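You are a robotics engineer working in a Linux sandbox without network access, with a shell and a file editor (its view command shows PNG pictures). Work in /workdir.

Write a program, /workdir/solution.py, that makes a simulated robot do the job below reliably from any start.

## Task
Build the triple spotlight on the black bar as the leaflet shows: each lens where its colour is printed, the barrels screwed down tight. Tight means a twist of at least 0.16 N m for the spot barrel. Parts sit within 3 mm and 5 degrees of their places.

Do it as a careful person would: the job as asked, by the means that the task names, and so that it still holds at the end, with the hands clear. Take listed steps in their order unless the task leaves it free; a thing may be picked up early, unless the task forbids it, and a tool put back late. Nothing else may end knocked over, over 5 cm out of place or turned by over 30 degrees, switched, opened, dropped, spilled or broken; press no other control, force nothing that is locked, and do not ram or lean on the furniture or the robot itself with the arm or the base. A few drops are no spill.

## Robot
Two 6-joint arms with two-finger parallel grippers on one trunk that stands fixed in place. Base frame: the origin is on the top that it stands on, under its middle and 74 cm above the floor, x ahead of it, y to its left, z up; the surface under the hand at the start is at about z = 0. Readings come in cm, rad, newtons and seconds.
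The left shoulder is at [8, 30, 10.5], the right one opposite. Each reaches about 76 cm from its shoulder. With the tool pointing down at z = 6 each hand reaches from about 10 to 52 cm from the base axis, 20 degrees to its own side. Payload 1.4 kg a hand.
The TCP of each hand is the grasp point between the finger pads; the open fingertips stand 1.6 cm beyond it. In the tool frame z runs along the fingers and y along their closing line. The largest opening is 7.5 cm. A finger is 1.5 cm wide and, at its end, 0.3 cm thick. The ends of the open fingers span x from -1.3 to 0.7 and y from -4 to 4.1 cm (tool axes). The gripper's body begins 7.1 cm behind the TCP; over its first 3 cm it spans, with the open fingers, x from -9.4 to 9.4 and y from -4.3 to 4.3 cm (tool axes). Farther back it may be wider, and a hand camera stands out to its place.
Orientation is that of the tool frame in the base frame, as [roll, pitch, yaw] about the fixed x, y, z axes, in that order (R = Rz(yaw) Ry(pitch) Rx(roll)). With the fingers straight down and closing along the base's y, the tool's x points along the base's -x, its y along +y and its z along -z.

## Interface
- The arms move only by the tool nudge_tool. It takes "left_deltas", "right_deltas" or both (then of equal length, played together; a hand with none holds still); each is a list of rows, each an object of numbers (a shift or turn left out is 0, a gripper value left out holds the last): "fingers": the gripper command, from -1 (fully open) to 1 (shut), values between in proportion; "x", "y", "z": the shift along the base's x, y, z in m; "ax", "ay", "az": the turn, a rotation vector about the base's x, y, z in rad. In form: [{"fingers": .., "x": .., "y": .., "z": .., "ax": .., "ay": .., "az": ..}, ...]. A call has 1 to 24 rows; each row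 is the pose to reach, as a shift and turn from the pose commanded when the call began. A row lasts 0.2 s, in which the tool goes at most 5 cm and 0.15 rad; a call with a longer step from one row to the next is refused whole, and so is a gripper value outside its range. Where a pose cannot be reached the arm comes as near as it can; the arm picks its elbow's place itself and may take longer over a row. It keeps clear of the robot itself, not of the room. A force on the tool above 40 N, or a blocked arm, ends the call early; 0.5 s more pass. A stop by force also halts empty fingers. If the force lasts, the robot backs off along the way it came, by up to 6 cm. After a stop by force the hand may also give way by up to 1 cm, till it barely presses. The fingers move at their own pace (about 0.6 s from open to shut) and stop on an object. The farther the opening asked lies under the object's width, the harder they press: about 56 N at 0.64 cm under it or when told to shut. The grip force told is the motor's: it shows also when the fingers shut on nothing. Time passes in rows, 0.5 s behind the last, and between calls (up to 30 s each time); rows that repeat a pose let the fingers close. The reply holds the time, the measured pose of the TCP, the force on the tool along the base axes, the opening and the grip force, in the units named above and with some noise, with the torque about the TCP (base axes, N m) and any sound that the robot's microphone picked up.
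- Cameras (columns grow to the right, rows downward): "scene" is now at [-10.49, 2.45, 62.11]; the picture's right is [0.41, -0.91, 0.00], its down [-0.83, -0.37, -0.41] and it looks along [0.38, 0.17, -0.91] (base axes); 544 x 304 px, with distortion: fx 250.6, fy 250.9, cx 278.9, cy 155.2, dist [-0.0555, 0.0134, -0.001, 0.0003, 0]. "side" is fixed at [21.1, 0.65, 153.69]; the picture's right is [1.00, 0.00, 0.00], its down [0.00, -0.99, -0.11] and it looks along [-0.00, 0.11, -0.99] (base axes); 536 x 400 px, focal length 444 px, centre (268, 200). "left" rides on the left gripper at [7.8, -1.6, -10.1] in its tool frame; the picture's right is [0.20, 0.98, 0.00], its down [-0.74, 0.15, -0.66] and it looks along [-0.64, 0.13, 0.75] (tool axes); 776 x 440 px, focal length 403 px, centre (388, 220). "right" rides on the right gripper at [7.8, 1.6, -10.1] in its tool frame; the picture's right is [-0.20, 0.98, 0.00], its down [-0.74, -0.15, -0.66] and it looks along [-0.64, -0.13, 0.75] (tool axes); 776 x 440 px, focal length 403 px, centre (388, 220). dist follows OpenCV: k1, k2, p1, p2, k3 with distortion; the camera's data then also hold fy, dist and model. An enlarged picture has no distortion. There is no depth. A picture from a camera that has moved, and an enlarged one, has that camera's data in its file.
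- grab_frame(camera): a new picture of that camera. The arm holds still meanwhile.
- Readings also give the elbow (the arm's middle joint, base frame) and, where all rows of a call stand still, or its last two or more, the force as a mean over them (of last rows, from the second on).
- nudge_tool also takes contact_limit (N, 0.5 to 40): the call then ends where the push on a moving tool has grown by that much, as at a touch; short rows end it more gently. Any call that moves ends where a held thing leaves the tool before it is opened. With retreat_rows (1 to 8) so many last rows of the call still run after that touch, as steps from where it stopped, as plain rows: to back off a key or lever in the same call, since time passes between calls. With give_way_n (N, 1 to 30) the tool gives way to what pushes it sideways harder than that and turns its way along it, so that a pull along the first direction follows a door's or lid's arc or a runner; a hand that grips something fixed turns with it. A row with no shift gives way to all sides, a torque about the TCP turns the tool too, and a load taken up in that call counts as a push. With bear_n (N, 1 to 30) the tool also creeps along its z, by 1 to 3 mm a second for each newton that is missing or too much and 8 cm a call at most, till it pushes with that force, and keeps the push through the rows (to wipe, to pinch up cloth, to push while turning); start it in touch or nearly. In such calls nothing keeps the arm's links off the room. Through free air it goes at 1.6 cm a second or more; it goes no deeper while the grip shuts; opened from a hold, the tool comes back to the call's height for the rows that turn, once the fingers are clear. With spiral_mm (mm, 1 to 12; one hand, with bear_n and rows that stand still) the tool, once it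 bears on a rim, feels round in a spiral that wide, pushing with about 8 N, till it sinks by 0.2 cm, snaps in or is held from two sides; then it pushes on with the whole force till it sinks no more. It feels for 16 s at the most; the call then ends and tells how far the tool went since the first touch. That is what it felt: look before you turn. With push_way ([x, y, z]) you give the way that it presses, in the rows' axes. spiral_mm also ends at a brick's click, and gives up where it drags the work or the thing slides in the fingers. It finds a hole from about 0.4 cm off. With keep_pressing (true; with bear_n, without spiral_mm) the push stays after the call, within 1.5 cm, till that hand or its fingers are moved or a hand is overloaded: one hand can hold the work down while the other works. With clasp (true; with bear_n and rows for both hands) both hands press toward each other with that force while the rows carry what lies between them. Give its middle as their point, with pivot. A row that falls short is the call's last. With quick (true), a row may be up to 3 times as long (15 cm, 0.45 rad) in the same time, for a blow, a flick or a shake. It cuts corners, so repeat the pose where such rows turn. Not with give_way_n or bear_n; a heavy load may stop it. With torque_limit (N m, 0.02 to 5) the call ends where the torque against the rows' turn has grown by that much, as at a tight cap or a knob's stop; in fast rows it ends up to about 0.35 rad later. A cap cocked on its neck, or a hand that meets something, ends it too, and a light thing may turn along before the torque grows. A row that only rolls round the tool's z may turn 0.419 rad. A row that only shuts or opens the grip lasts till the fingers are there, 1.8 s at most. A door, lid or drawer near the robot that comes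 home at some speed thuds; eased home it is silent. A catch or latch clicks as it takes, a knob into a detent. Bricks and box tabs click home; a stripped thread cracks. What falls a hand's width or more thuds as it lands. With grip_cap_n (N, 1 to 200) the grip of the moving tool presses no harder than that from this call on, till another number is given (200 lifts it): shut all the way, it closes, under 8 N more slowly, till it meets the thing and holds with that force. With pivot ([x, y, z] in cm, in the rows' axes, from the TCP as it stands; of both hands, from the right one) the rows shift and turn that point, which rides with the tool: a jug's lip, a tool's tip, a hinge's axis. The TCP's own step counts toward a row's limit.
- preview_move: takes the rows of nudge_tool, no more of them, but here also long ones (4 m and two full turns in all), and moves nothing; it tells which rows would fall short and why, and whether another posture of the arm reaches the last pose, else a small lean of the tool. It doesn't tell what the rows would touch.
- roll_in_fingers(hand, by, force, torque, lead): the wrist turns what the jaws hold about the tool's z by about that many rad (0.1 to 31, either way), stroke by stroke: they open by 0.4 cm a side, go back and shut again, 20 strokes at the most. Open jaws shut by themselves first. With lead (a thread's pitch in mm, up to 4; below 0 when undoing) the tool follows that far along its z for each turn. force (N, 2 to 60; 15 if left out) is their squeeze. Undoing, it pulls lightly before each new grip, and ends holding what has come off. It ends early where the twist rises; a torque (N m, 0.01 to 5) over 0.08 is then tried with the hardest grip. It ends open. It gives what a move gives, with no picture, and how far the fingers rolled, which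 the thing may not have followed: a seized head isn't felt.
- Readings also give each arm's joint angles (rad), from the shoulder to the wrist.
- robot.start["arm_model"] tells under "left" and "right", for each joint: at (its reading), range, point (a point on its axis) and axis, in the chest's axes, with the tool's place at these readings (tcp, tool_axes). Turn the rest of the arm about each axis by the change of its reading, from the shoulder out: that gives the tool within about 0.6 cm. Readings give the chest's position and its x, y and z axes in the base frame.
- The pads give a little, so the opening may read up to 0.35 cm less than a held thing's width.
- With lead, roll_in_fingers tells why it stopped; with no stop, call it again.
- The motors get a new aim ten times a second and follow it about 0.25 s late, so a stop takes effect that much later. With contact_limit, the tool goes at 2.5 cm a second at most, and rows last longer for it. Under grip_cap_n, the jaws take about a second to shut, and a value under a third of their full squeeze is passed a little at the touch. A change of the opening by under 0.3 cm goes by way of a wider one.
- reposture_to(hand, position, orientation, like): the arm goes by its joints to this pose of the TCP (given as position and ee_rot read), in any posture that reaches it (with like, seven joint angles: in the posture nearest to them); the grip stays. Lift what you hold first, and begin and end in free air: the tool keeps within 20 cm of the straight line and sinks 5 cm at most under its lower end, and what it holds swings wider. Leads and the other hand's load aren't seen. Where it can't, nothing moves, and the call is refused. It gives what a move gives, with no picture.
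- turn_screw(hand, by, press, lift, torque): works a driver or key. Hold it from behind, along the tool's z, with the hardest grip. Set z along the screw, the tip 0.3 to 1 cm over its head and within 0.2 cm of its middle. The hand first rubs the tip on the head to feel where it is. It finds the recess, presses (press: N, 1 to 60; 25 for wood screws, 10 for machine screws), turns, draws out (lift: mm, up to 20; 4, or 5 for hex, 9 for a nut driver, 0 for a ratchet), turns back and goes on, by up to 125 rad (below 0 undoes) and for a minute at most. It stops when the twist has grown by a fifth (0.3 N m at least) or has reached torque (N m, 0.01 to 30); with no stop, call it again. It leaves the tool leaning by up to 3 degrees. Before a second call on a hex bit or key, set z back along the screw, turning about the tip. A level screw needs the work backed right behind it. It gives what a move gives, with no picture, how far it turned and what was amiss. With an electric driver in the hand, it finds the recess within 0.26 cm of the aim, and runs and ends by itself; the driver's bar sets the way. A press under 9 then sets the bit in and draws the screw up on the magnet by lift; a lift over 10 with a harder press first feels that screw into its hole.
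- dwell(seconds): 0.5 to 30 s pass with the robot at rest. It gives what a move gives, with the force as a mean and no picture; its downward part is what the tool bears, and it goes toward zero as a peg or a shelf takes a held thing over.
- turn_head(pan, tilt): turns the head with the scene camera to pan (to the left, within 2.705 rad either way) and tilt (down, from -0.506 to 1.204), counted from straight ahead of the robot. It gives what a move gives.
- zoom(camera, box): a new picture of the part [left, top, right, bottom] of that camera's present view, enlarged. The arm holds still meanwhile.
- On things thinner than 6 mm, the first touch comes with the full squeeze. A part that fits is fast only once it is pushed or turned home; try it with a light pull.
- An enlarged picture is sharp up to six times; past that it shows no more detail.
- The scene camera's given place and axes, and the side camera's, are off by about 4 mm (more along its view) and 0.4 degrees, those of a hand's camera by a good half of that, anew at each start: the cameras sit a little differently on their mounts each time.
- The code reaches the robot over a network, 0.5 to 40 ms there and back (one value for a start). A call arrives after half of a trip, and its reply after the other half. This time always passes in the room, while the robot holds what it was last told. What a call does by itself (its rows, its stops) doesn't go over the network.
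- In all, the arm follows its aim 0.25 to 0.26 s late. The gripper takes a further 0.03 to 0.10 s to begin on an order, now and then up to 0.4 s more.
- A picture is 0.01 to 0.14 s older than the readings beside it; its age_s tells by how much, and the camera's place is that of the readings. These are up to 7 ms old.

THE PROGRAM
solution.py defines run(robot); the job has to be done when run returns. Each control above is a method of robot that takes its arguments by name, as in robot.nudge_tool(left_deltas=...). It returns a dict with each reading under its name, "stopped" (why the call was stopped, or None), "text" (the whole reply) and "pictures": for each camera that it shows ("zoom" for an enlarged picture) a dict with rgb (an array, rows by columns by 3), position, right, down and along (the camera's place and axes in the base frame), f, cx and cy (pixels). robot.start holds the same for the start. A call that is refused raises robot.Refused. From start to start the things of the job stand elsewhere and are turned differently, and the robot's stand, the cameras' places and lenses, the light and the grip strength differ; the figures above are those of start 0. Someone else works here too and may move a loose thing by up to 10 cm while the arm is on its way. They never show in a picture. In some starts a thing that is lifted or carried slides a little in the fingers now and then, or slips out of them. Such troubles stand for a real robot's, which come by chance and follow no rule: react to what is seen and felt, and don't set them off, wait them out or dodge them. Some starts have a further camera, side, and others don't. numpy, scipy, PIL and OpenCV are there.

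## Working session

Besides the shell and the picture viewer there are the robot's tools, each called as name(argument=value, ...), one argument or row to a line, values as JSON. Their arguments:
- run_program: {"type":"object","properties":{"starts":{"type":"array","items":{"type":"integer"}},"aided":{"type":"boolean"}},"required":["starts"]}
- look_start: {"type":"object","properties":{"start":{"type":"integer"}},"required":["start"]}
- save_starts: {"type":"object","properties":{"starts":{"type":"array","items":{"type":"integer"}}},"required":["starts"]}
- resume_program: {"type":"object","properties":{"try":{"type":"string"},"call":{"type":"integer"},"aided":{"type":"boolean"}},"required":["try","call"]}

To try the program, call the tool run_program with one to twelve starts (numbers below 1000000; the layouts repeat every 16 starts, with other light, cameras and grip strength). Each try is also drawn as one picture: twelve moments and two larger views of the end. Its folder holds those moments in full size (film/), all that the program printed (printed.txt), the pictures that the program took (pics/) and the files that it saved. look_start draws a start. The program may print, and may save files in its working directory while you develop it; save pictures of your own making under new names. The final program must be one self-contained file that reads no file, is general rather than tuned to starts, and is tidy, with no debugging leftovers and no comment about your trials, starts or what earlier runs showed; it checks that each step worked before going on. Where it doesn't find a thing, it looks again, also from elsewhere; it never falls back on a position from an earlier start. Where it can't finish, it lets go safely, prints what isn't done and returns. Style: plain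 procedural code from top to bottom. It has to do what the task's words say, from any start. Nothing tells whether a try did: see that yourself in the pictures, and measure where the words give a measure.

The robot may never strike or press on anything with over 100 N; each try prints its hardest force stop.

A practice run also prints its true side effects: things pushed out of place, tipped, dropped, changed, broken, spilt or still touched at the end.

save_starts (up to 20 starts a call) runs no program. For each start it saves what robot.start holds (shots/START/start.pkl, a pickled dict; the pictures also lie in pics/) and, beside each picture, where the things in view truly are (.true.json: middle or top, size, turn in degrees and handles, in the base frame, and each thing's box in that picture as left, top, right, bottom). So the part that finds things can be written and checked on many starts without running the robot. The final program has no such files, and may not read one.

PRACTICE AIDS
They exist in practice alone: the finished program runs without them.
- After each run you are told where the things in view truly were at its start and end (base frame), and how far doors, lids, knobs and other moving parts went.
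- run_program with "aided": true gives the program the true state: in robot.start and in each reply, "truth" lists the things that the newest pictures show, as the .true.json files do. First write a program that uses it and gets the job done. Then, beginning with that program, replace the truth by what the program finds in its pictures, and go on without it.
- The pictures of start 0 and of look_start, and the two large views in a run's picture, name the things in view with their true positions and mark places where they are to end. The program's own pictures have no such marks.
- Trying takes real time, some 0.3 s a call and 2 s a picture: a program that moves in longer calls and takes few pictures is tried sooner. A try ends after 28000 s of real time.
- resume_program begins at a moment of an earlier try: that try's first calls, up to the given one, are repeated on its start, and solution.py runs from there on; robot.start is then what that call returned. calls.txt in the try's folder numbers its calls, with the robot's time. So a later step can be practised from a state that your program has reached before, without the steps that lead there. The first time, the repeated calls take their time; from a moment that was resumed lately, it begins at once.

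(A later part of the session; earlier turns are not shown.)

```bash
cd /workdir; cat src/10_head.py src/80_run.py; cat src/35_find.py
```

```text
"""Builds the triple spotlight: heat sinks, LED modules, reflector cups, lenses, barrels.

The head camera maps the table. Each grasp and each insertion is then steered by the hand's
camera, which fits edge models of the parts, and is checked by another look afterwards.
Lengths are in cm, angles in rad, poses are 4 x 4 matrices in the base frame.
"""
import contextlib
import itertools
from collections import Counter

import cv2
import numpy as np
from scipy import ndimage
from scipy.spatial.transform import Rotation

HANDS = ("left", "right")
UP = np.array([0.0, 0.0, 1.0])

# The arm: joint ranges (the elbow is kept bent), how far friction keeps each joint behind its command,
# and the run-up that settles this.
LOW = np.array([-2.58, -1.536, 0.62, -1.536, -1.536, -2.06])
HIGH = np.array([2.58, 2.06, 3.054, 1.5, 1.536, 2.06])
LAG_RISING = np.array([0.0087, 0.017, 0.018, 0.024, 0.018, 0.014])
LAG_FALLING = np.array([0.0087, 0.026, 0.018, 0.024, 0.018, 0.014])
RUN_UP = np.array([0.012, 0.016, 0.016, 0.02, 0.02, 0.02])
READING_SIGNS = {"left": np.array([-1, 1, 1, 1, -1, -1]), "right": np.ones(6)}
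WRIST_TO_TCP = np.array([4.4, 0.0, 16.63])

# Points on the motor that stands out from the wrist, in the tool frame of a hand that is neither yawed nor rolled.
WRIST_MOTOR = np.array([(x, 3.2 * np.cos(angle), 3.2 * np.sin(angle)) for x in (-2.5, -5.6, -8.8)
                        for angle in np.arange(8) * np.pi / 4]) - WRIST_TO_TCP

# A finger's outline in the tool frame: x, distance outward from the pad, z.
FINGER_INNER = np.array([[0.6, 0, 1.48], [-0.51, 0, 1.48], [-1.73, 0, 0.13], [-4.99, 0.23, -3.4]])
FINGER_OUTER = np.array([[0.6, 0.26, 1.48], [0.6, 0.75, -1.24], [0.6, 2.15, -4.6]])

# The parts, each in a frame at the middle of its underside.
# solids: cylinders (radius, bottom, top); rings: circular edges (radius, height); face: the clearest of them;
# tip: height of the fingertips in the grasp; seat: its height when fitted; depth: how far it slides in.
PARTS = {
    "sink": dict(solids=[(2.1, 1.0, 2.8)], rings=[(2.04, 2.8), (2.1, 2.74), (2.1, 1.0)],
                 face=(2.08, 2.8), tip=1.45, seat=2.4, depth=1.0),
    "led": dict(solids=[(2.0, 0.0, 0.6), (1.35, 0.6, 1.2)],
                rings=[(2.0, 0.6), (2.0, 0.0), (1.35, 0.6), (1.35, 1.2), (1.04, 1.2)],
                face=(2.0, 0.6), tip=0.14, seat=5.2, depth=0.8),
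    "cup": dict(solids=[(2.2, 0.5, 2.3)], rings=[(1.96, 2.3), (2.2, 2.3), (2.2, 0.5)],
                face=(2.1, 2.3), tip=1.0, seat=5.9, depth=0.5),
    "lens": dict(solids=[(2.2, 0.4, 1.2)], rings=[(2.12, 1.2), (2.2, 1.115), (2.2, 0.4)],
                 face=(2.17, 1.15), tip=0.72, seat=7.8, depth=0.4),
    "barrel": dict(solids=[(2.8, 0.0, 7.0)], rings=[(1.93, 7.0), (2.72, 7.0), (2.8, 6.9), (2.8, 0.0)],
                   face=(1.93, 7.0), tip=4.2, seat=2.4, depth=6.6),
}
ORDER, KEYED = list(PARTS), ("sink", "led")
SEATS = (-10.0, 0.0, 10.0)
PIN_OFFSET, PIN_RADIUS, FOOT = 1.7, 0.2, (1.5, 1.0)
NOTCH_HALF_WIDTH, NOTCH_ROOT = 0.26, 1.45
BAR_HALF_LENGTH, BAR_HALF_WIDTH, BAR_TOP = 15.4, 4.2, 2.4
COLLAR_RADIUS, COLLAR_TOP, THREAD_START, POCKET = 2.33, 3.4, 0.5, (1.54, 1.04)

# How the parts look along circles (radius, height[, half of the arc that faces the camera]): the ranges of
# warmth and lightness, compared with the table's, of the lightness's spread and of its deepest dip.
GREY, EVEN = (-0.75, -0.18), (0.0, 0.09)
LOOKS = {
    ("sink", None): {(0.6, 2.8): dict(warmth=GREY, lightness=(-0.05, 9), spread=EVEN),
                     (1.2, 2.8): dict(spread=EVEN), (1.7, 3.1): dict(warmth=GREY, dip=(0.25, 9))},
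    ("led", None): {(0.4, 0.7): dict(warmth=(0.3, 9)), (1.2, 1.2): dict(warmth=GREY, lightness=(0.4, 9)),
                    (1.7, 0.6): dict(warmth=GREY, lightness=(0.35, 9))},
    ("cup", None): {(1.3, 2.3): dict(warmth=GREY, lightness=(-0.6, 0.7), spread=(0.11, 9)),
                    (2.08, 2.3): dict(warmth=(-0.75, -0.1), lightness=(-9, 0.05)),
                    (2.2, 1.4, 1.0): dict(lightness=(-9, -0.2))},
    ("lens", "amber"): {(r, 1.2): dict(warmth=(0.45, 9), lightness=(-0.3, 9), dip=(0, 0.5)) for r in (0.6, 1.7)},
    ("lens", "white"): {(r, 1.2): dict(warmth=GREY, lightness=(0.45, 9), dip=(0, 0.2)) for r in (0.6, 1.2, 1.7)},
    ("lens", "blue"): {(r, 1.2): dict(warmth=(-9, -1.0), spread=(0, 0.2)) for r in (0.6, 1.7)},
    ("barrel", None): {(1.2, 7.0): dict(warmth=(-0.75, 0.1), lightness=(-9, 0.3)),
                       (2.36, 7.0): dict(warmth=GREY, lightness=(0.5, 9), spread=(0, 0.15)),
                       (2.8, 5.0, 1.0): dict(warmth=GREY, lightness=(0.0, 9))},
}
MAP_LOW, MAP_HIGH = np.array([-20.0, -85.0]), np.array([85.0, 85.0])

# The grasps to choose from.
TILTS = np.array([0.0, 0.1, 0.2, 0.3, 0.45, 0.6, 0.72, -0.2, -0.35, -0.5, -0.65])
HEADINGS = np.arange(48) * np.pi / 24

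# How a sink can rest when it has tipped over, as its lean and its yaw to the lean: on its rim and the long
# or the short edge of its foot, or on its side. A hand can undo only so much of the lean.
RESTS = [(0.7, np.pi / 2), (0.98, 0.0)] + [(np.pi / 2, yaw) for yaw in np.arange(8) * np.pi / 8]
MOST_LEAN = 1.25

# The merit that a model's fit to a picture has to have, and the merit that leaves no doubt.
CONFIRMED, CERTAIN = 0.5, 0.65

# The doubt about a thing's place, lean and yaw as a hand sees it: after a long, a short and a tiny move;
# for a part on the way down to it or tipped over; for a part that is held, that has been let go and that has slid.
FAR, NEAR, CLOSE = (1.2, 0.05, 0.05), (0.45, 0.025, 0.025), (0.2, 0.01, 0.01)
ABOVE, BESIDE, TIPPED = (0.6, 0.04, 0.05), (0.25, 0.015, 0.03), (0.5, 0.08, 0.08)
HELD, LET_GO, SLID = (0.15, 0.015, 0.03), (0.25, 0.04, 0.05), (0.8, 0.15, 0.1)

# Grips in N: the light one slips on a barrel that has come down. Twists in N m, as read with the wrist's friction.
FIRM_GRIP, LIGHT_GRIP = 25, 12
SNUG_TWIST, TIGHT_TWIST = 0.17, 0.4

# A barrel that stops before it has been turned this far is not down.
LEAST_TURN = 4 * np.pi

# Where a hand looks for what the head cannot see: the arm's swing and reach, and the hand's turn.
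LOOKOUTS = ((0.7, 16, 1.6), (0.55, 30, 1.2), (0.0, 22, 0.0), (-0.7, 20, -1.4), (0.7, 24, 0.0), (-0.7, 24, 0.0),
            (-0.5, 34, -1.4), (-0.5, 34, 1.4))

ARMS = {}


# ---------------------------------------------------------------- the job

def check_cameras(robot):
    """Finds how each hand's camera sits, once, with the hand held over the open table."""
    for hand in [hand for hand in HANDS if not ARMS[hand]["checked"]]:
        ARMS[hand]["checked"] = True
        for swing in (0.0, 0.35, 0.7):
            glide(robot, hand, around_shoulder(hand, swing, 22.0), 3.0)
            if calibrate_mount(robot, hand):
                break


def progress(world):
    return sum(map(len, world["stacks"])) + sum(world["tight"])


def next_step(robot, world):
    """Tightens a barrel that is on its thread, takes off what lies askew on the bar, or fits the next part."""
    for seat, stack in enumerate(world["stacks"]):
        if "barrel" in stack and not world["tight"][seat]:
            return screw_down(robot, world, seat)
    for _ in range(4):
        kind = ORDER[min(map(len, world["stacks"]))]
        askew = [thing for thing in world["loose"] if on_bar(thing)]
        things = askew[:1] or [thing for thing in world["loose"] if thing["kind"] == kind]
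        if not things:
            raise Setback("no %s is to be seen" % kind)
        move = choose_move(world, things)
        if move is None:
            return draw_out(robot, world, things)
        if approach(robot, world, move):
            break
    pick_up(robot, world, move)
    if move["spot"] is None:
        mount(robot, world, move["hand"], move["seat"])
    else:
        set_down(robot, world, move["hand"], move["spot"])


def withdraw(robot, world):
    """Takes both hands up and out of the way, the empty ones open."""
    for hand in HANDS:
        arm = ARMS[hand]
        relax(robot, hand)
        if not arm["held"] and arm["width"] < 6.0:
            set_opening(robot, hand, min(7.5, max(6.2, arm["width"] + 2.0)))
        follow(robot, hand, climb(hand, tool_now(hand)))
    for hand in HANDS:
        park(robot, world, hand)


def empty_hands(robot, world):
    """Sets whatever a hand still holds down on the bare table."""
    for hand in HANDS:
        held = ARMS[hand]["held"]
        if held:
            points, columns, options = hand_points(open_width(held["kind"])), columns_of(world, hand), []
            for spot, yaw in itertools.product(free_spots(world, [hand]), HEADINGS):
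                tool = upright(spot, yaw) @ inverse(held["pose"])
                options.append((strain(world, hand, (tool, raised(tool, 2.5)), points, columns), yaw, spot))
            cost, held["end_yaw"], spot = min(options, key=lambda option: option[0], default=(np.inf, 0.0, None))
            if cost == np.inf:
                raise Setback("there is no room to set a %s down" % held["kind"])
            set_down(robot, world, hand, spot)


def take_stock(world, setback):
    """Notes where a step failed, and drops the last correction of the arms' readings, which may be to blame."""
    print("Looking again, as %s." % setback)
    world["setbacks"] += 1
    for hand, arm in ARMS.items():
        if not is_parked(hand):
            arm["mishaps"].append(arm["goal"])
            arm["errors"].pop(square_under(hand), None)


def report(world):
    undone = ["%s at seat %d" % (kind, seat + 1)
              for kind in ORDER for seat, stack in enumerate(world["stacks"]) if kind not in stack]
    undone += ["tightening at seat %d" % (seat + 1) for seat, tight in enumerate(world["tight"]) if not tight]
    print("Not done: " + ", ".join(undone) if undone else "The spotlight is built and its barrels are tight.")


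def run(robot):
    set_up_arms(robot)
    world = dict(loose=[], bar=None, colours=None, stacks=[[], [], []], turned=[0.0] * 3, tight=[False] * 3,
                 overhang=np.full((1, 1), -10, np.float32), setbacks=0)
    world["first views"] = sweep(robot, (1.15, -1.15), (-0.29, 0.0))
    mapped, best, steps = False, 0, 0
    while not all(world["tight"]) and world["setbacks"] < 7 and steps < 90:
        try:
            steps += 1
            if not mapped:
                check_cameras(robot)
                withdraw(robot, world)
                survey(robot, world)
                empty_hands(robot, world)
                mapped = True
            next_step(robot, world)
            if all(world["tight"]):
                withdraw(robot, world)
                strike_off_strays(world, *find_bar(robot, world, [world["bar"]]))
            if progress(world) > best:
                best, world["setbacks"] = progress(world), 0
        except (Setback, robot.Refused) as setback:
            take_stock(world, setback)
            mapped = False
    try:
        withdraw(robot, world)
        empty_hands(robot, world)
        withdraw(robot, world)
    except (Setback, robot.Refused) as setback:
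        print("The hands could not be cleared, as %s." % setback)
    report(world)
# ---------------------------------------------------------------- finding things in a picture

def ground_points(view, pixels, height):
    """Where the rays through the pixels meet a level plane."""
    rays = np.c_[(pixels - view["centre"]) / view["f"], np.ones(len(pixels))] @ view["pose"][:3, :3].T
    eye = view["pose"][:3, 3]
    return eye + rays * (eye[2] - height) / np.maximum(-rays[:, 2:], 0.3)


def shades(view):
    """Per pixel, how much warmer and how much lighter than the table it is, as logarithms."""
    if "shades" not in view:
        image = np.log(cv2.GaussianBlur(view["rgb"].astype(np.float32), (0, 0), 1.0) + 8)
        image = np.dstack([image[..., 0] - image[..., 2], image.mean(2)])
        brown = image[::4, ::4][np.abs(image[::4, ::4, 0] - 0.5) < 0.28]
        view["shades"] = (image - (np.median(brown, axis=0) if len(brown) > 200 else [0.5, 4.7])).astype(np.float32)
    return view["shades"]


def level_grid(low, high, step, height):
    x, y = np.meshgrid(np.arange(low[0], high[0], step), np.arange(low[1], high[1], step), indexing="ij")
    return np.dstack([x, y, np.full(x.shape, height)])


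def ring_centres(view, radius, height, step=0.15):
    """The places on the table over which a level circle of that size shows, each with its clarity."""
    rows, columns = view["rgb"].shape[:2]
    corners = ground_points(view, np.array([(0, 0), (columns, 0), (0, rows), (columns, rows)], float), height)
    low, high = np.maximum(corners.min(0)[:2], MAP_LOW), np.minimum(corners.max(0)[:2], MAP_HIGH)
    if (high - low).min() < 6:
        return []
    grid = level_grid(low, high, step, height)
    pixels = project(view, grid)
    field = direction_field(sample(view["rgb"], pixels), 1.1) * in_frame(view, pixels)[..., None]
    u, v = np.meshgrid(*[np.arange(-3, 3.01, step)] * 2)
    ring = np.exp(-((np.hypot(u, v) - radius) / step) ** 2)
    clarity = sum(cv2.filter2D(field[..., k], -1, ring / ring.sum() * wave(2 * np.arctan2(v, u)))
                  for k, wave in enumerate((np.cos, np.sin)))
    peaks = (clarity > 0.42) & (clarity == cv2.dilate(clarity, np.ones((9, 9))))
    return list(zip(grid[peaks] * [1, 1, 0], clarity[peaks]))


def probe(view, centre, radius, height, half_arc=3.06):
    """The shades along a level circle, or along the arc of it that faces the camera."""
    toward = view["pose"][:2, 3] - centre[:2]
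    angles = np.arctan2(toward[1], toward[0]) + np.linspace(-half_arc, half_arc, 40)
    points = centre + np.c_[radius * np.cos(angles), radius * np.sin(angles), np.full(40, height)]
    return sample(shades(view), project(view, points)[None])[0]


def looks_like(view, centre, look):
    for place, ranges in look.items():
        warmth, lightness = probe(view, centre, *place).T
        least, lower, middle, upper = np.percentile(lightness, (1, 25, 50, 75))
        measures = dict(warmth=np.median(warmth), lightness=middle, spread=upper - lower, dip=middle - least)
        if not all(low <= measures[name] <= high for name, (low, high) in ranges.items()):
            return False
    return True


def spot_parts(view):
    """The parts that stand on the table in this picture."""
    things = []
    for kind, part in PARTS.items():
        radius, height = part["face"]
        for centre, clarity in ring_centres(view, radius, height):
            whole = in_frame(view, project(view, centre + UP * height), radius * pixels_per_cm(view, centre))
            if whole and np.mean(np.abs(probe(view, centre, extent(kind)[0] + 1.2, 0.0)[:, 0]) < 0.21) > 0.3:
                things += [dict(kind=kind, colour=colour, pose=upright(centre), clarity=clarity)
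                           for (name, colour), look in LOOKS.items() if name == kind and looks_like(view, centre, look)]
    return distinct(things)


def distance(thing, other):
    return np.linalg.norm((thing["pose"] - other["pose"])[:2, 3])


def distinct(things):
    kept = []
    for thing in sorted(things, key=lambda thing: -thing["clarity"]):
        if all(distance(thing, other) > 3.5 for other in kept):
            kept.append(thing)
    return kept


def share_of_views(views, test, height, step):
    """A map of the table: the share of the pictures of each place in which its shade passes the test."""
    grid = level_grid(MAP_LOW, MAP_HIGH, step, height)
    passed, seen = np.zeros((2, *grid.shape[:2]), np.float32)
    for view in views:
        pixels = project(view, grid)
        passed += test(sample(shades(view), pixels)) & in_frame(view, pixels)
        seen += in_frame(view, pixels)
    return passed / np.maximum(seen, 1)


def spot_bar(views, step=0.5):
    """The pose of a dark oblong of the bar's size that has brass at its seats."""
    dark = share_of_views(views, lambda shade: (shade[..., 0] < -0.2) & (shade[..., 1] < 0), BAR_TOP, step)
    brass = share_of_views(views, lambda shade: shade[..., 0] > 0.3, COLLAR_TOP, step)
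    offsets = level_grid((-19, -19), (19.1, 19.1), step, 0.0)
    best = (-np.inf, None)
    for yaw in np.arange(0, np.pi, 0.04):
        x, y, _ = np.abs(offsets @ turn([0, 0, yaw])).transpose(2, 0, 1)
        outside = np.maximum(x - BAR_HALF_LENGTH, y - BAR_HALF_WIDTH)
        from_seat = np.hypot(np.minimum(x, np.abs(x - SEATS[2])), y)
        terms = ((dark, (outside < 0) & (from_seat > 3), 1.0), (dark, np.abs(outside - 1.6) < 1.0, -1.0),
                 (brass, np.abs(from_seat - 2.0) < 0.5, 0.5))
        match = sum(cv2.filter2D(layer, -1, weight * mask / mask.sum()) for layer, mask, weight in terms)
        if match.max() > best[0]:
            cell = np.array(np.unravel_index(match.argmax(), match.shape))
            best = (match.max(), upright((*(MAP_LOW + step * cell), 0), yaw))
    return best[1]


def printed_warmth(view, bar):
    """For each seat, how much warmer (amber) or colder (blue) than the bar the print beside it is."""
    strips = []
    for x in SEATS:
        strip = level_grid((-2.4, 2.8), (2.4, 3.95), 0.07, BAR_TOP).reshape(-1, 3)
        points = carry(bar, np.vstack([strip, strip * [1, -1, 1]]) + [x, 0, 0])
        pixels = project(view, points)
        seen = in_frame(view, pixels) & ~hidden(points, view["pose"][:3, 3], solids_of("bar", bar), 0.25)
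        strips.append(sample(shades(view), pixels[None])[0][seen, 0])
    if min(map(len, strips)) < 500:
        return np.zeros(len(SEATS))
    return np.array([np.percentile(strip, (8, 92)).sum() - 2 * np.median(strip) for strip in strips])


def shows_on_seat(view, bar, seat, kind, leeway):
    """Whether that kind of part is uppermost on a seat. A fitted barrel is not dark inside."""
    looks = [{place: ranges for place, ranges in look.items() if kind != "barrel" or place[0] > 2}
             for (name, _), look in LOOKS.items() if name == kind]
    places = level_grid((-leeway, -leeway), (leeway + 0.1, leeway + 0.1), 0.25, PARTS[kind]["seat"]).reshape(-1, 3)
    return any(looks_like(view, carry(bar, place + [SEATS[seat], 0, 0]), look) for place in places for look in looks)


def tipped_sink(place, heading, lean, yaw):
    """The pose of a sink that leans toward the heading, its middle over the place and its rim on the table."""
    radius, bottom, top = PARTS["sink"]["solids"][0]
    rotation = turn([0, 0, heading]) @ turn([0, lean, 0]) @ turn([0, 0, yaw])
    middle = np.r_[place[:2], (top - bottom) / 2 * np.cos(lean) + (radius - 0.05) * np.sin(lean)]
    return pose(middle - rotation @ UP * (bottom + top) / 2, rotation)


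def locate_tipped(view, expected, doubt=TIPPED):
    return locate(view, alone("sink") + alone("foot"), expected, carry(expected, (0, 0, 1.8)), doubt)


def find_tipped(view, place):
    """The best pose of a sink that has tipped over near a place, its merit, and the pose of rest that it is like."""
    shifts = np.array([pose(shift) for shift in level_grid((-3, -3), (3.1, 3.1), 0.2, 0.0).reshape(-1, 3)])
    options = []
    for rest, heading in itertools.product(RESTS, HEADINGS[::2]):
        guess = tipped_sink(place, heading, *rest)
        edges = visible_edges(view, alone("sink") + alone("foot"), guess)
        if len(edges) > 20:
            scores = agreements(view, thinned(view, edges, 0.2), shifts, 0.1)
            options.append((shifts[scores.argmax()] @ guess, scores.max()))
    guesses = [guess for guess, _ in sorted(options, key=lambda option: -option[1])[:16]]
    return best_of((None, 0.0, None), *[(*locate_tipped(view, guess), guess) for guess in guesses])


def overhang_map(views):
    """For each square cm, how far it lies beyond the bare table: under the leaflet, a carton or past an edge."""
    bare = share_of_views(views, lambda shade: (np.abs(shade + [0.04, 0]) < [0.16, 0.65]).all(-1), 0.0, 1.0) > 0.1
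    bare = cv2.morphologyEx(bare.astype(np.uint8), cv2.MORPH_OPEN, np.ones((3, 3)))
    patches = ndimage.label(bare)[0]
    large = np.bincount(patches.ravel())[patches] > 60
    grid = level_grid(MAP_LOW, MAP_HIGH, 1.0, 0.0)
    robot = (clearances(grid.reshape(-1, 3), np.array(robot_columns(None))) < 2).reshape(bare.shape)
    bare = ndimage.distance_transform_edt(~(bare.astype(bool) & large | robot)) <= 5
    bare = ndimage.distance_transform_edt(ndimage.binary_fill_holes(bare)) > 5
    return (ndimage.distance_transform_edt(~bare) - ndimage.distance_transform_edt(bare)).astype(np.float32)
```

```bash
cd /workdir; cat src/70_handle.py
```

```text
# ---------------------------------------------------------------- picking up and setting down

def sight_part(robot, hand, thing, doubt):
    """Brings a part's pose up to date from a close picture; gives the fit's merit, or 0 if the part is not there."""
    radius, height = extent(thing["kind"])
    view = hand_view(robot, hand, carry(thing["pose"], (0, 0, 0.6 * height)), radius + 0.25 * height + 2.2 * doubt[0])
    if is_tipped(thing):
        placed, merit = locate_tipped(view, thing["pose"], np.maximum(doubt, TIPPED))
    else:
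        placed, merit = fit_part(view, thing["kind"], thing["pose"], doubt, np.pi / 2)
    if merit < CONFIRMED:
        return 0.0
    thing["pose"] = level(hand, view, placed, thing["pose"])
    return merit


def sight_tipped(robot, hand, thing, least):
    """The same for a sink that may have tipped over, if it then fits the picture better than the given merit."""
    view = hand_view(robot, hand, middle_of(thing), 6.5)
    placed, merit, rest = find_tipped(view, middle_of(thing))
    if merit < least:
        return 0.0
    thing["pose"] = level(hand, view, placed, rest)
    return merit


def forget(world, thing):
    world["loose"] = [other for other in world["loose"] if other is not thing]


def on_bar(thing):
    return thing["pose"][2, 3] > 1.0 and not is_tipped(thing)


def whereabouts(world, view, thing):
    """Where a part may be: at the nearest of its sort in the picture that is no other known one, or as mapped."""
    rivals = [(known, 5.5 if label(known) == label(thing) else 2.5) for known in world["loose"] if known is not thing]
    found = [other for other in loose_parts(world, view) if label(other) == label(thing) and not on_bar(thing)
             and all(distance(other, rival) > min(distance(other, thing), margin) for rival, margin in rivals)]
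    found = sorted(found, key=lambda other: distance(other, thing))[:1]
    return [other["pose"] for other in found + [thing] if distance(other, thing) < 14]


def grasp_of(move):
    kind, placed = move["thing"]["kind"], as_grasped(move["thing"])
    return grasp_pose(kind, placed[:3, 3], move["heading"], move["tilt"], lean_vector(placed))


def overlook(world, move):
    """A pose well above the grasp that shows the part: the farther back the better, if there is room."""
    hand, thing = move["hand"], move["thing"]
    points, columns, options = hand_points(open_width(thing["kind"])), columns_of(world, hand), []
    for back, height in ((2.5, 9.0), (0.0, 9.0), (0.0, 6.5)):
        with contextlib.suppress(Setback):
            joints = nearest_joints(hand, grasp_of(move) @ pose((back, 0, -height)), pivot=thing["pose"][:3, 3])
            options.append((crowding(world, hand, joints, points, columns)[0] + 0.4 * len(options), joints))
    if not options:
        raise Setback("there is no room above a %s" % thing["kind"])
    return tool_pose(hand, min(options, key=lambda option: option[0])[1])


def approach(robot, world, move):
    """Takes the hand over the part and looks; tells whether the move still suits what it sees."""
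    hand, thing = move["hand"], move["thing"]
    planned, thing["mapped"] = dict(thing), thing["pose"]
    make_way(robot, world, hand)
    ARMS[hand]["fingers"] = 1 - open_width(thing["kind"]) / 3.75
    travel(robot, world, hand, overlook(world, move))
    view, found = hand_view(robot, hand), 0.0
    for guess in [] if is_tipped(thing) else whereabouts(world, view, thing):
        if not found:
            thing["pose"] = guess
            found = sight_part(robot, hand, thing, FAR)
    if found < CERTAIN and thing["kind"] == "sink" and not on_bar(thing):
        found = sight_tipped(robot, hand, thing, CONFIRMED if is_tipped(thing) else max(CERTAIN, found + 0.1)) or found
    around = parts_near(world, aim_view(view, hand), thing["pose"][:3, 3], 16)
    if not found or any(distance(other, thing) < 2 and label(other) != label(thing) for other in around):
        forget(world, thing)
        raise Setback("a %s is no longer where it was" % thing["kind"])
    count = len(world["loose"])
    add_unknown(world, around)
    turned = wrapped(yaw_of(thing["pose"]) - yaw_of(planned["pose"]), np.pi) if thing["kind"] in KEYED else 0.0
    tipped = np.linalg.norm(lean_vector(thing["pose"]) - lean_vector(planned["pose"]))
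    return distance(thing, planned) < 2.5 and max(abs(turned), tipped) < 0.15 and len(world["loose"]) == count


def grip(robot, hand, kind, force=FIRM_GRIP):
    """Shuts the fingers; tells whether they hold something as wide as that kind of part."""
    set_opening(robot, hand, 0.0, grip_cap_n=force)
    return -0.5 < ARMS[hand]["width"] - 2 * extent(kind)[0] < 0.3


def keep_in_sight(robot, hand, thing, doubt):
    if not (sight_part(robot, hand, thing, doubt) or sight_part(robot, hand, thing, FAR)):
        raise Setback("a %s was lost from sight" % thing["kind"])


def close_in(robot, move):
    """Brings the open fingers down round the part; tells whether they have got to the grasp."""
    hand = move["hand"]
    for _ in range(4):
        settle(robot, hand, raised(grasp_of(move), 0.3))
        keep_in_sight(robot, hand, move["thing"], BESIDE)
        miss = (tool_now(hand) - grasp_of(move))[:3, 3]
        if np.linalg.norm(miss[:2]) < 0.2 and -0.1 < miss[2] < 0.7:
            break
    for _ in range(2):
        if miss[2] > 0.1 and np.linalg.norm(miss[:2]) < 0.6:
            sink_by(robot, hand, miss[2])
            miss = (tool_now(hand) - grasp_of(move))[:3, 3]
    return np.linalg.norm(miss[:2]) < 0.6 and abs(miss[2]) < 0.28


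def pick_up(robot, world, move):
    hand, thing = move["hand"], move["thing"]
    arm, kind = ARMS[hand], thing["kind"]
    settle(robot, hand, raised(grasp_of(move), extent(kind)[1] - PARTS[kind]["tip"] + 0.5))
    keep_in_sight(robot, hand, thing, ABOVE)
    if not any(close_in(robot, move) for _ in range(3)):
        raise Setback("the fingers do not get to a %s" % kind)
    if not grip(robot, hand, kind):
        raise Setback("the fingers missed a %s" % kind)
    forget(world, thing)
    arm["held"] = dict(thing, pose=inverse(tool_now(hand)) @ as_grasped(thing), width=arm["width"],
                       end_yaw=yaw_of(thing["pose"]) + move["end_heading"] - move["heading"])
    lift(robot, hand, 2.5)


def way_out(world, hand, kind, place):
    """The heading that leads from a place straight away from the arm's base, and the roomiest slide near to it."""
    x, y, _, _ = min(robot_columns(hand), key=lambda column: np.linalg.norm(place[:2] - column[:2]) - column[2])
    heading = np.arctan2(place[1] - y, place[0] - x)
    points, columns = hand_points(open_width(kind)), columns_of(world, hand)

    def room(slide):
        tool = grasp_pose(kind, place + slide + 3.0 * UP, heading, TILTS.min())
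        return crowding(world, hand, nearest_joints(hand, tool), points, columns)[1]

    return heading, max([turn([0, 0, heading + aside]) @ [7.5, 0, 0] for aside in (-0.35, 0.0, 0.35)], key=room)


def draw_out(robot, world, things):
    """Pinches a part that stands too near an arm's base for a proper grasp, and slides it away from there."""
    thing, hand = min(itertools.product(things, HANDS), key=lambda pair: reach_of(pair[1], pair[0]["pose"][:3, 3]))
    arm, kind, place = ARMS[hand], thing["kind"], thing.get("mapped", thing["pose"])[:3, 3]
    if reach_of(hand, place) > 16:
        raise Setback("no %s can be taken to the bar" % kind)
    (heading, slide), low = way_out(world, hand, kind, place), -0.3 * PARTS[kind]["tip"]

    def beside(gap, height):
        return grasp_pose(kind, thing["pose"][:3, 3] + turn([0, 0, heading]) @ [gap, 0, height], heading, TILTS.min())

    make_way(robot, world, hand)
    arm["fingers"] = 1 - open_width(kind) / 3.75
    travel(robot, world, hand, beside(4.0, 4.0))
    for gap, height, doubt in ((4.0, 3.0, FAR), (3.5, 0.8, ABOVE), (3.5, low + 0.1, BESIDE)):
        settle(robot, hand, beside(gap, height))
        keep_in_sight(robot, hand, thing, doubt)
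    way_back = arm["command"]
    glide(robot, hand, beside(0.3, low), 0.5)
    keep_in_sight(robot, hand, thing, BESIDE)
    pinch = tool_now(hand)
    if np.linalg.norm((pinch - beside(0.0, low))[:3, 3]) < 1.1:
        set_opening(robot, hand, 0.0, grip_cap_n=LIGHT_GRIP)
    send(robot, hand, [way_back] * 3)
    if not 1.0 < arm["width"] / extent(kind)[0] < 2.2:
        raise Setback("the fingers missed a %s" % kind)
    glide(robot, hand, pose(slide + 0.2 * UP) @ pinch, 0.5)
    set_opening(robot, hand, open_width(kind))
    thing["pose"] = pose(slide) @ thing["pose"]
    keep_in_sight(robot, hand, thing, FAR)


def let_go(robot, hand):
    """Opens the fingers without any load on them; gives the part with its pose."""
    arm = ARMS[hand]
    held, arm["held"] = arm["held"], None
    relax(robot, hand)
    thing = dict(held, pose=tool_now(hand) @ held["pose"])
    set_opening(robot, hand, open_width(held["kind"]))
    return thing


def set_down(robot, world, hand, spot):
    held = ARMS[hand]["held"]
    tool = upright(spot, held["end_yaw"]) @ inverse(held["pose"])
    make_way(robot, world, hand)
    travel(robot, world, hand, raised(tool, 9.0))
    add_unknown(world, parts_near(world, hand_view(robot, hand), spot, 10))
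    if clearances(spot[None], columns_of(world, hand))[0] < 3.5:
        raise Setback("the spot chosen for a %s is taken" % held["kind"])
    settle(robot, hand, raised(tool, 2.4))
    aim = tool_now(hand)[2, 3]
    while tool_now(hand)[2, 3] < aim + 0.6 and aim > tool[2, 3] - 3.0:
        aim -= 0.5
        sink_by(robot, hand, 0.5)
    if tool_now(hand)[2, 3] > tool[2, 3] + 1.9:
        raise Setback("a %s does not get down to the table" % held["kind"])
    thing = let_go(robot, hand)
    world["loose"].append(dict(thing, pose=upright(thing["pose"][:3, 3] * [1, 1, 0], yaw_of(thing["pose"])),
                               relays=thing["relays"] + 1))
    lift(robot, hand, extent(held["kind"])[1] + 1.0)


# ---------------------------------------------------------------- fitting a part

def sight_bar(world, hand, view, seat, doubt, group, blockers=()):
    """Corrects the arm's readings by the bar in a picture of one seat; tells whether the picture shows it."""
    centre = carry(world["bar"], (SEATS[seat], 0, 4.0))
    bar, merit = locate(view, group, world["bar"], centre, doubt, blockers)
    if merit < CERTAIN and doubt != NEAR:
        guesses = [world["bar"], bar] if doubt == FAR else [world["bar"]]
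        bar, merit = best_of((bar, merit), *[locate(view, group, guess, centre, NEAR, blockers) for guess in guesses])
    if merit > CONFIRMED:
        level(hand, view, bar, world["bar"], fixed=True)
    return merit > CONFIRMED


def find_near(view, kind, expected, doubt):
    """A part's pose and its merit; where it is not clearly as expected, it may have slid."""
    fit = fit_part(view, kind, expected, doubt)
    return fit if fit[1] > CERTAIN else best_of(fit, fit_part(view, kind, expected, SLID, 0.3))


def sight_held(hand, view):
    """Brings the held part's pose in the hand up to date."""
    held = ARMS[hand]["held"]
    placed, merit = find_near(view, held["kind"], view["tool"] @ held["pose"], HELD)
    if merit < CONFIRMED:
        raise Setback("a %s does not show in the fingers" % held["kind"])
    held["pose"] = inverse(view["tool"]) @ placed
    return placed


def seat_pose(world, kind, seat, yaw):
    """The pose of a fitted part, as near to the yaw as its key allows."""
    place = world["bar"] @ pose((SEATS[seat], 0, PARTS[kind]["seat"]))
    yaw = wrapped(yaw - yaw_of(place))
    return place @ upright((0, 0, 0), np.round(yaw / np.pi) * np.pi if kind in KEYED else yaw)


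def fitting_pose(world, hand, seat, height):
    """The tool's pose with the held part so high over its seat."""
    held = ARMS[hand]["held"]
    return raised(seat_pose(world, held["kind"], seat, held["end_yaw"]), height) @ inverse(held["pose"])


def measure(robot, world, hand, seat, doubt=CLOSE):
    """Looks at the held part and the bar; gives the part's pose as seen from its seat."""
    held = ARMS[hand]["held"]
    kind = held["kind"]
    middle = carry(tool_now(hand) @ held["pose"], (0, 0, extent(kind)[1] / 2 - 0.8))
    for doubt in (doubt, FAR):
        view = hand_view(robot, hand, middle, 4.5 if doubt == CLOSE and kind != "barrel" else 100.0)
        if sight_bar(world, hand, view, seat, doubt, assembly(world), [(kind, sight_held(hand, view))]):
            return inverse(seat_pose(world, kind, seat, held["end_yaw"])) @ tool_now(hand) @ held["pose"]
    raise Setback("the bar is no longer where it was")


def line_up(robot, world, hand, seat, height, within):
    """Brings the held part to hang so high over its seat; gives its pose as seen from there."""
    for _ in range(4):
        settle(robot, hand, fitting_pose(world, hand, seat, height))
        offset = measure(robot, world, hand, seat)
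        if np.linalg.norm(offset[:2, 3]) < within and lean_of(offset) < 0.04 and abs(yaw_of(offset)) < 0.035:
            break
    return offset


def slide_in(robot, world, hand, seat, rim, bottom=0.0):
    """Lets the held part down between these heights over its seat, feeling for the way in if it stands on the rim."""
    arm = ARMS[hand]
    for _ in range(3):
        offset = line_up(robot, world, hand, seat, rim + 0.3, 0.07)
        sink_by(robot, hand, offset[2, 3] - rim + 0.65)
        offset = measure(robot, world, hand, seat)
        for _ in range(2):
            if bottom + 0.1 < offset[2, 3] < rim - 0.25:
                sink_by(robot, hand, offset[2, 3] - bottom + 0.4)
                offset = measure(robot, world, hand, seat)
        if offset[2, 3] > bottom + 0.18 and lean_of(offset) < 0.1:
            relax(robot, hand)
            send(robot, hand, [arm["command"]] * 4, bear_n=8, spiral_mm=3, push_way=[0, 0, -1])
            arm["command"] = nearest_joints(hand, raised(tool_now(hand), -0.8))
            offset = measure(robot, world, hand, seat)
        down = offset[2, 3] < bottom + max(0.3, (rim - bottom) / 2.5)
        if down and np.linalg.norm(offset[:2, 3]) < 0.35 and lean_of(offset) < 0.1:
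            return
        relax(robot, hand)
        lift(robot, hand, rim + 1.0 - offset[2, 3])
    raise Setback("a %s would not go into its seat" % arm["held"]["kind"])


def slip_over(robot, world, hand, seat):
    """Lowers the held barrel over the stack, stage by stage, until it rests on the thread."""
    depth = PARTS["barrel"]["depth"]
    offset = line_up(robot, world, hand, seat, depth + 0.5, 0.12)
    sink_by(robot, hand, offset[2, 3] - depth + 1.0)
    if measure(robot, world, hand, seat)[2, 3] > depth - 0.4:
        raise Setback("a barrel would not go over its lens")
    glide(robot, hand, fitting_pose(world, hand, seat, 3.5), 0.5)
    measure(robot, world, hand, seat)
    slide_in(robot, world, hand, seat, COLLAR_TOP - BAR_TOP + 0.1, THREAD_START)


def inspect(robot, world, hand, seat, thing):
    """Looks at a part that has been let go on a seat. If it does not sit there, it counts as loose again."""
    kind, stack, below = thing["kind"], world["stacks"][seat], assembly(world)
    stack.append(kind)
    view = hand_view(robot, hand, thing["pose"][:3, 3], 5.5)
    placed, merit = find_near(view, kind, thing["pose"], LET_GO)
    in_view = inverse(view["pose"]) @ placed
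    if merit < CONFIRMED or not sight_bar(world, hand, view, seat, CLOSE, below, [(kind, placed)]):
        raise Setback("a %s does not show on the bar" % kind)
    placed = view["pose"] @ in_view
    offset = inverse(seat_pose(world, kind, seat, thing["end_yaw"])) @ placed
    height, aside = offset[2, 3], np.linalg.norm(offset[:2, 3])
    if not -0.7 < height < max(0.36, 0.6 * PARTS[kind]["depth"]) or aside > 0.45 or lean_of(offset) > 0.13:
        print("A %s does not sit as it should and is taken again." % kind)
        del stack[len(stack) - (2 if height < -0.7 else 1):]
        world["loose"].append(dict(thing, pose=upright(placed[:3, 3], yaw_of(placed))))


def mount(robot, world, hand, seat):
    """Fits the held part, lets go and checks that it sits."""
    kind = ARMS[hand]["held"]["kind"]
    depth = PARTS[kind]["depth"]
    over = fitting_pose(world, hand, seat, depth + 3.5)
    travel(robot, world, hand, vantage(robot, world, hand, over) if kind == "barrel" else over)
    measure(robot, world, hand, seat, FAR)
    settle(robot, hand, fitting_pose(world, hand, seat, depth + 1.2))
    measure(robot, world, hand, seat, NEAR)
    if kind == "barrel":
        slip_over(robot, world, hand, seat)
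        let_go(robot, hand)
        world["stacks"][seat].append(kind)
    else:
        slide_in(robot, world, hand, seat, depth)
        inspect(robot, world, hand, seat, let_go(robot, hand))
    lift(robot, hand, 1.5)


# ---------------------------------------------------------------- screwing a barrel down

def plan_strokes(world, seat):
    """The hand and the tilt with which the barrel is turned best, and the headings along a stroke."""
    options = []
    for hand in HANDS:
        costs = grasp_costs(world, hand, "barrel", seat_position(world, "barrel", seat), world["stacks"][seat], 2.0)
        costs += 8 * TILTS[:, None] ** 2
        for steps in range(3, 25, 3):
            worst = np.max([np.roll(costs, step, axis=1) for step in range(steps + 1)], axis=0)
            i, j = np.unravel_index(worst.argmin(), worst.shape)
            options.append((worst[i, j] + 15 / steps, hand, TILTS[i], HEADINGS[j], steps))
    cost, hand, tilt, first, steps = min(options)
    if cost == np.inf:
        raise Setback("a barrel is out of reach")
    return hand, tilt, first - 0.95 * HEADINGS[1] * np.arange(steps + 1)


def stroke(robot, hand, grasps, snug):
    """Grips the barrel, turns it along these poses while pressing it down lightly, lets go and turns back.

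    A snug barrel is gripped firmly and turned step by step until it is tight. Returns the greatest twist read.
    """
    if not grip(robot, hand, "barrel", FIRM_GRIP if snug else LIGHT_GRIP):
        raise Setback("the fingers missed a barrel")
    path = [nearest_joints(hand, raised(tool, -0.5)) for tool in grasps]
    twist, passed = 0.0, 1
    while passed < (min(len(path), 8) if snug else len(path)) and twist < TIGHT_TWIST:
        piece = np.linspace(path[passed - 1], path[passed], 3)[1:] if snug else path[1:]
        for part in np.array_split(piece, 2):
            if twist < TIGHT_TWIST:
                follow(robot, hand, part, free=False)
                twist = max(twist, ARMS[hand]["twist"])
        passed = passed + 1 if snug else len(path)
    relax(robot, hand)
    set_opening(robot, hand, 7.5)
    follow(robot, hand, [nearest_joints(hand, tool) for tool in grasps[passed - 2::-1]])
    return twist


def screw_down(robot, world, seat):
    hand, tilt, headings = plan_strokes(world, seat)
    barrel = dict(kind="barrel", pose=upright(seat_position(world, "barrel", seat) + 0.25 * UP))

    def grasps():
        return [grasp_pose("barrel", barrel["pose"][:3, 3], heading, tilt) for heading in headings]

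    make_way(robot, world, hand)
    ARMS[hand]["fingers"] = -1.0
    travel(robot, world, hand, raised(grasps()[0], 5.0))
    keep_in_sight(robot, hand, barrel, FAR)
    twist, span = 0.0, headings[0] - headings[-1]
    for _ in range(int(45 / span)):
        for _ in range(3):
            if np.linalg.norm((tool_now(hand) - grasps()[0])[:3, 3]) > 0.35:
                settle(robot, hand, grasps()[0])
                keep_in_sight(robot, hand, barrel, NEAR)
        snug = twist > SNUG_TWIST
        twist = stroke(robot, hand, grasps(), snug)
        world["turned"][seat] += 0.0 if snug else span
        keep_in_sight(robot, hand, barrel, NEAR)
        world["tight"][seat] = snug and twist >= TIGHT_TWIST and world["turned"][seat] > LEAST_TURN
        if snug and twist >= TIGHT_TWIST:
            break
    if not world["tight"][seat]:
        raise Setback("a barrel is not down and tight")
```

```bash
cd /workdir; ls; ls runs 2>/dev/null | tail -14; cat dev/p38.py | head -70
```

```text
build.sh
dev
mont.py
pics
runs
shots
solution.py
src
start0
038_start326
038_start327
038_start328
038_start329
038_start330
038_start332
039_start320
039_start321
039_start322
039_start323
039_start324
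039_start326
039_start327
039_start328


# ---- probe: lay a part down, then recover it
class _Done(BaseException): pass
_run1, _next1 = run, next_step
_P = dict(plan=None, tries=0)
def _topple(robot, world, kind, lean):
    best = []
    for thing, hand in itertools.product([t for t in world['loose'] if t['kind'] == kind], HANDS):
        costs = grasp_costs(world, hand, kind, thing['pose'][:3, 3], thing, 2.5)
        for i in (6, 5):
            j = costs[i].argmin(); best.append((costs[i, j] + 0.3 * (i == 5), dict(thing=thing, hand=hand, tilt=TILTS[i], heading=HEADINGS[j], end_heading=HEADINGS[j], seat=0, spot=None, cost=costs[i, j])))
    move = min(best, key=lambda b: b[0])[1]; hand = move['hand']
    approach(robot, world, move); pick_up(robot, world, move)
    held = ARMS[hand]['held']; pts, cols, opts = hand_points(open_width(kind)), columns_of(world, hand), []
    for spot, heading in itertools.product(free_spots(world, [hand], 3), HEADINGS):
        R = pointing(heading, move['tilt'] - np.sign(move['tilt']) * lean) @ held['pose'][:3, :3]
        radius, bottom, top = PARTS[kind]['solids'][0]; a = np.arccos(R[2, 2])
        part = pose(spot + UP * ((top - bottom) / 2 * np.cos(a) + radius * np.sin(a) + 1.0) - R @ UP * (top + bottom) / 2, R)
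        tool = part @ inverse(held['pose']); tool = raised(tool, max(0, 1.5 - carry(tool, pts)[:, 2].min()))
        opts.append((strain(world, hand, (tool, raised(tool, 2.5)), pts, cols) + 1.5 * _P['rng'].random(), tool))
    tool = min(opts, key=lambda o: o[0])[1]
    travel(robot, world, hand, raised(tool, 4)); settle(robot, hand, tool); let_go(robot, hand); lift(robot, hand, 5)
    print('laid down', kind, 'lean %.2f' % lean, 'at', tool[:3, 3].round(1)); _P.update(tries=0, at=tool[:3, 3], count=progress(world))
    raise Setback('probe')
_choose1 = choose_move
def choose_move(world, things):
    near = [t for t in things if _P.get('at') is not None and np.linalg.norm(t['pose'][:2, 3] - _P['at'][:2]) < 7]
    near = near or [t for t in things if t['relays']]
    m = _choose1(world, near or things)
    if m is None: print('no grasp')
    return m
def next_step(robot, world):
    if _P.get('at') is not None and progress(world) == _P['count']:
        _P['tries'] += 1
        if _P["tries"] < 4: return _next1(robot, world)
        print('gave up'); withdraw(robot, world); raise _Done()
    print('progress', progress(world), 'missing', dict(missing(world)))
    if missing(world) or not _P['plan']: withdraw(robot, world); raise _Done()
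    world['setbacks'] = 0
    _topple(robot, world, *_P['plan'].pop(0))
def run(robot):
    rng = _P['rng'] = np.random.default_rng(int(robot.start['pictures']['scene']['rgb'].sum()))
    _P['plan'] = [('sink', rng.choice([0.9, 1.1]))]
    try: _run1(robot)
    except _Done: print('probe done')
```

```bash
cd /workdir; ls runs/039_start328 | head; cat runs/039_start328/printed.txt | head -30; grep -n -i "survey\|setback\|tipped\|loose" runs/039_start328/trace.txt | head -30 | cut -c1-420
```

```text
calls.txt
film
film.png
log.pkl
o0008.jpg
o0010.jpg
o0039.jpg
o0051.jpg
o0056.jpg
o0059.jpg
progress 0 missing {}
Looking again, as a sink slipped out of the right hand.
progress 0 missing {('lens', 'white'): 1}
probe done
4:  16  survey 
5:  51  survey [bar 0.98,lens 0.82] ['amber', 'white', 'blue'] [ 311.4 -135.7   -0.     0.     0.    96. ] [('barrel', 44, -19), ('barrel', 42, -29), ('barrel', 54, -39), ('lens', 16, -17), ('lens', 33, -36), ('led', 46, -1), ('sink', 30, 24), ('sink', 21, 19), ('led', 45, 20), ('led', 48, 40), ('sink', 39, 26), ('cup', 31, 14), ('cup', 24, 32), ('cup', 15, 2), ('lens', 29, -47)] {} [0, 0, 0]
18:  76  survey 
19: 155  survey [bar 0.98,lens 0.81,led 0.93,sink 0.92,barrel 0.87,lens 0.79,barrel 0.90,lens 0.83,led 0.94,cup 0.93,cup 0.96,lens 0.73,led 0.95,cup 0.84,led 0.95,lens 0.87,led 0.87,led 0.97,cup 0.97,sink 0.90,barrel 0.87,led 0.97,barrel 0.85,cup 0.91,cup 0.80,cup 0.95,led 0.92,cup 0.76,cup 0.67,sink 0.94,led 0.95,led 0.90,sink 0.90,cup 0.88,barrel 0.91,barrel 0.90,barrel 0.81,sink 0.53] ['amber', 'white', 'blue'] [ 
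```

```bash
cd /workdir; sed -n 5,24p runs/039_start328/trace.txt | cut -c1-1100
```

```text
  51  survey [bar 0.98,lens 0.82] ['amber', 'white', 'blue'] [ 311.4 -135.7   -0.     0.     0.    96. ] [('barrel', 44, -19), ('barrel', 42, -29), ('barrel', 54, -39), ('lens', 16, -17), ('lens', 33, -36), ('led', 46, -1), ('sink', 30, 24), ('sink', 21, 19), ('led', 45, 20), ('led', 48, 40), ('sink', 39, 26), ('cup', 31, 14), ('cup', 24, 32), ('cup', 15, 2), ('lens', 29, -47)] {} [0, 0, 0]
  51  approach right ('sink', None) at [30.3 23.9] seat 0 spot None cost 0.7 tilt 0.72 head 1.18->1.18  t=78 real=118
  56   sight_part 0.9126173184603177 [sink 0.91] change [-0.8  6.1  0.   0.   0.   1.1] bias [ 0.6 -1.3  0.   0.   0.   2. ]
  56  approach True
  56  pick_up 
  59   sight_part 0.939957891183558 [cup 0.80,sink 0.82,sink 0.94] change [-1.1 -1.9 -0.   0.   0.   0.3] bias [ 0.6 -1.3  0.   0.   0.   0.3]
  61   sight_part 0.9492276147491531 [sink 0.95] change [-0.3  0.1 -0.  -0.  -0.  -0. ] bias [ 0.4 -1.4  0.   0.   0.  -0.1]
  63   sight_part 0.949084258629929 [sink 0.95] change [-0.   0.3  0.   0.   0.   0.1] bias [ 0.4 -1.4  0.   0.   0.  -0.2]
  65   sight_part 0.9435672971193896 [sink 0.94] change [ 0.2  0.2  0.  -0.  -0.  -0.1] bias [ 0.3 -1.4  0.   0.   0.  -0.1]
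  66   sink_by 0.32 went 0.26 F [1.1, 0.3, 1.6]
  67   grip True 4.1
  70  send right {} F [0.3, 0.1, 0.2] M [0.0, 0.0, 0.0] stopped in row 24 (right hand): the held thing left the tool; the commanded pose is now the measured one ['heard: thud', 'stopped in row 24 (right hand): the held thing left the tool; the commanded pose is now the measured one']
  70  withdraw 
  76  survey 
 155  survey [bar 0.98,lens 0.81,led 0.93,sink 0.92,barrel 0.87,lens 0.79,barrel 0.90,lens 0.83,led 0.94,cup 0.93,cup 0.96,lens 0.73,led 0.95,cup 0.84,led 0.95,lens 0.87,led 0.87,led 0.97,cup 0.97,sink 0.90,barrel 0.87,led 0.97,barrel 0.85,cup 0.91,cup 0.80,cup 0.95,led 0.92,cup 0.76,cup 0.67,sink 0.94,led 0.95,led 0.90,sink 0.90,cup 0.88,barrel 0.91,barrel 0.90,barrel 0.81,sink 0.53] ['amber', 'white', 'blue'] [ 311.4 -135.7   -0.     0.     0.    96. ] [('barrel', 44, -20), ('barrel', 43, -30), ('barrel', 54, -39), ('lens', 16, -18), ('lens', 33, -36), ('sink', 21, 19), ('led', 46, -1), ('led', 47, 40), ('led', 45, 20), ('sink', 38, 26), ('cup', 31, 14), ('cup', 24, 32), ('cup', 16, 1), ('sink', 28, -47)] {('lens', 'white'): 1} [0, 0, 0]
 155  withdraw 
 160  end t=396 real=622
```

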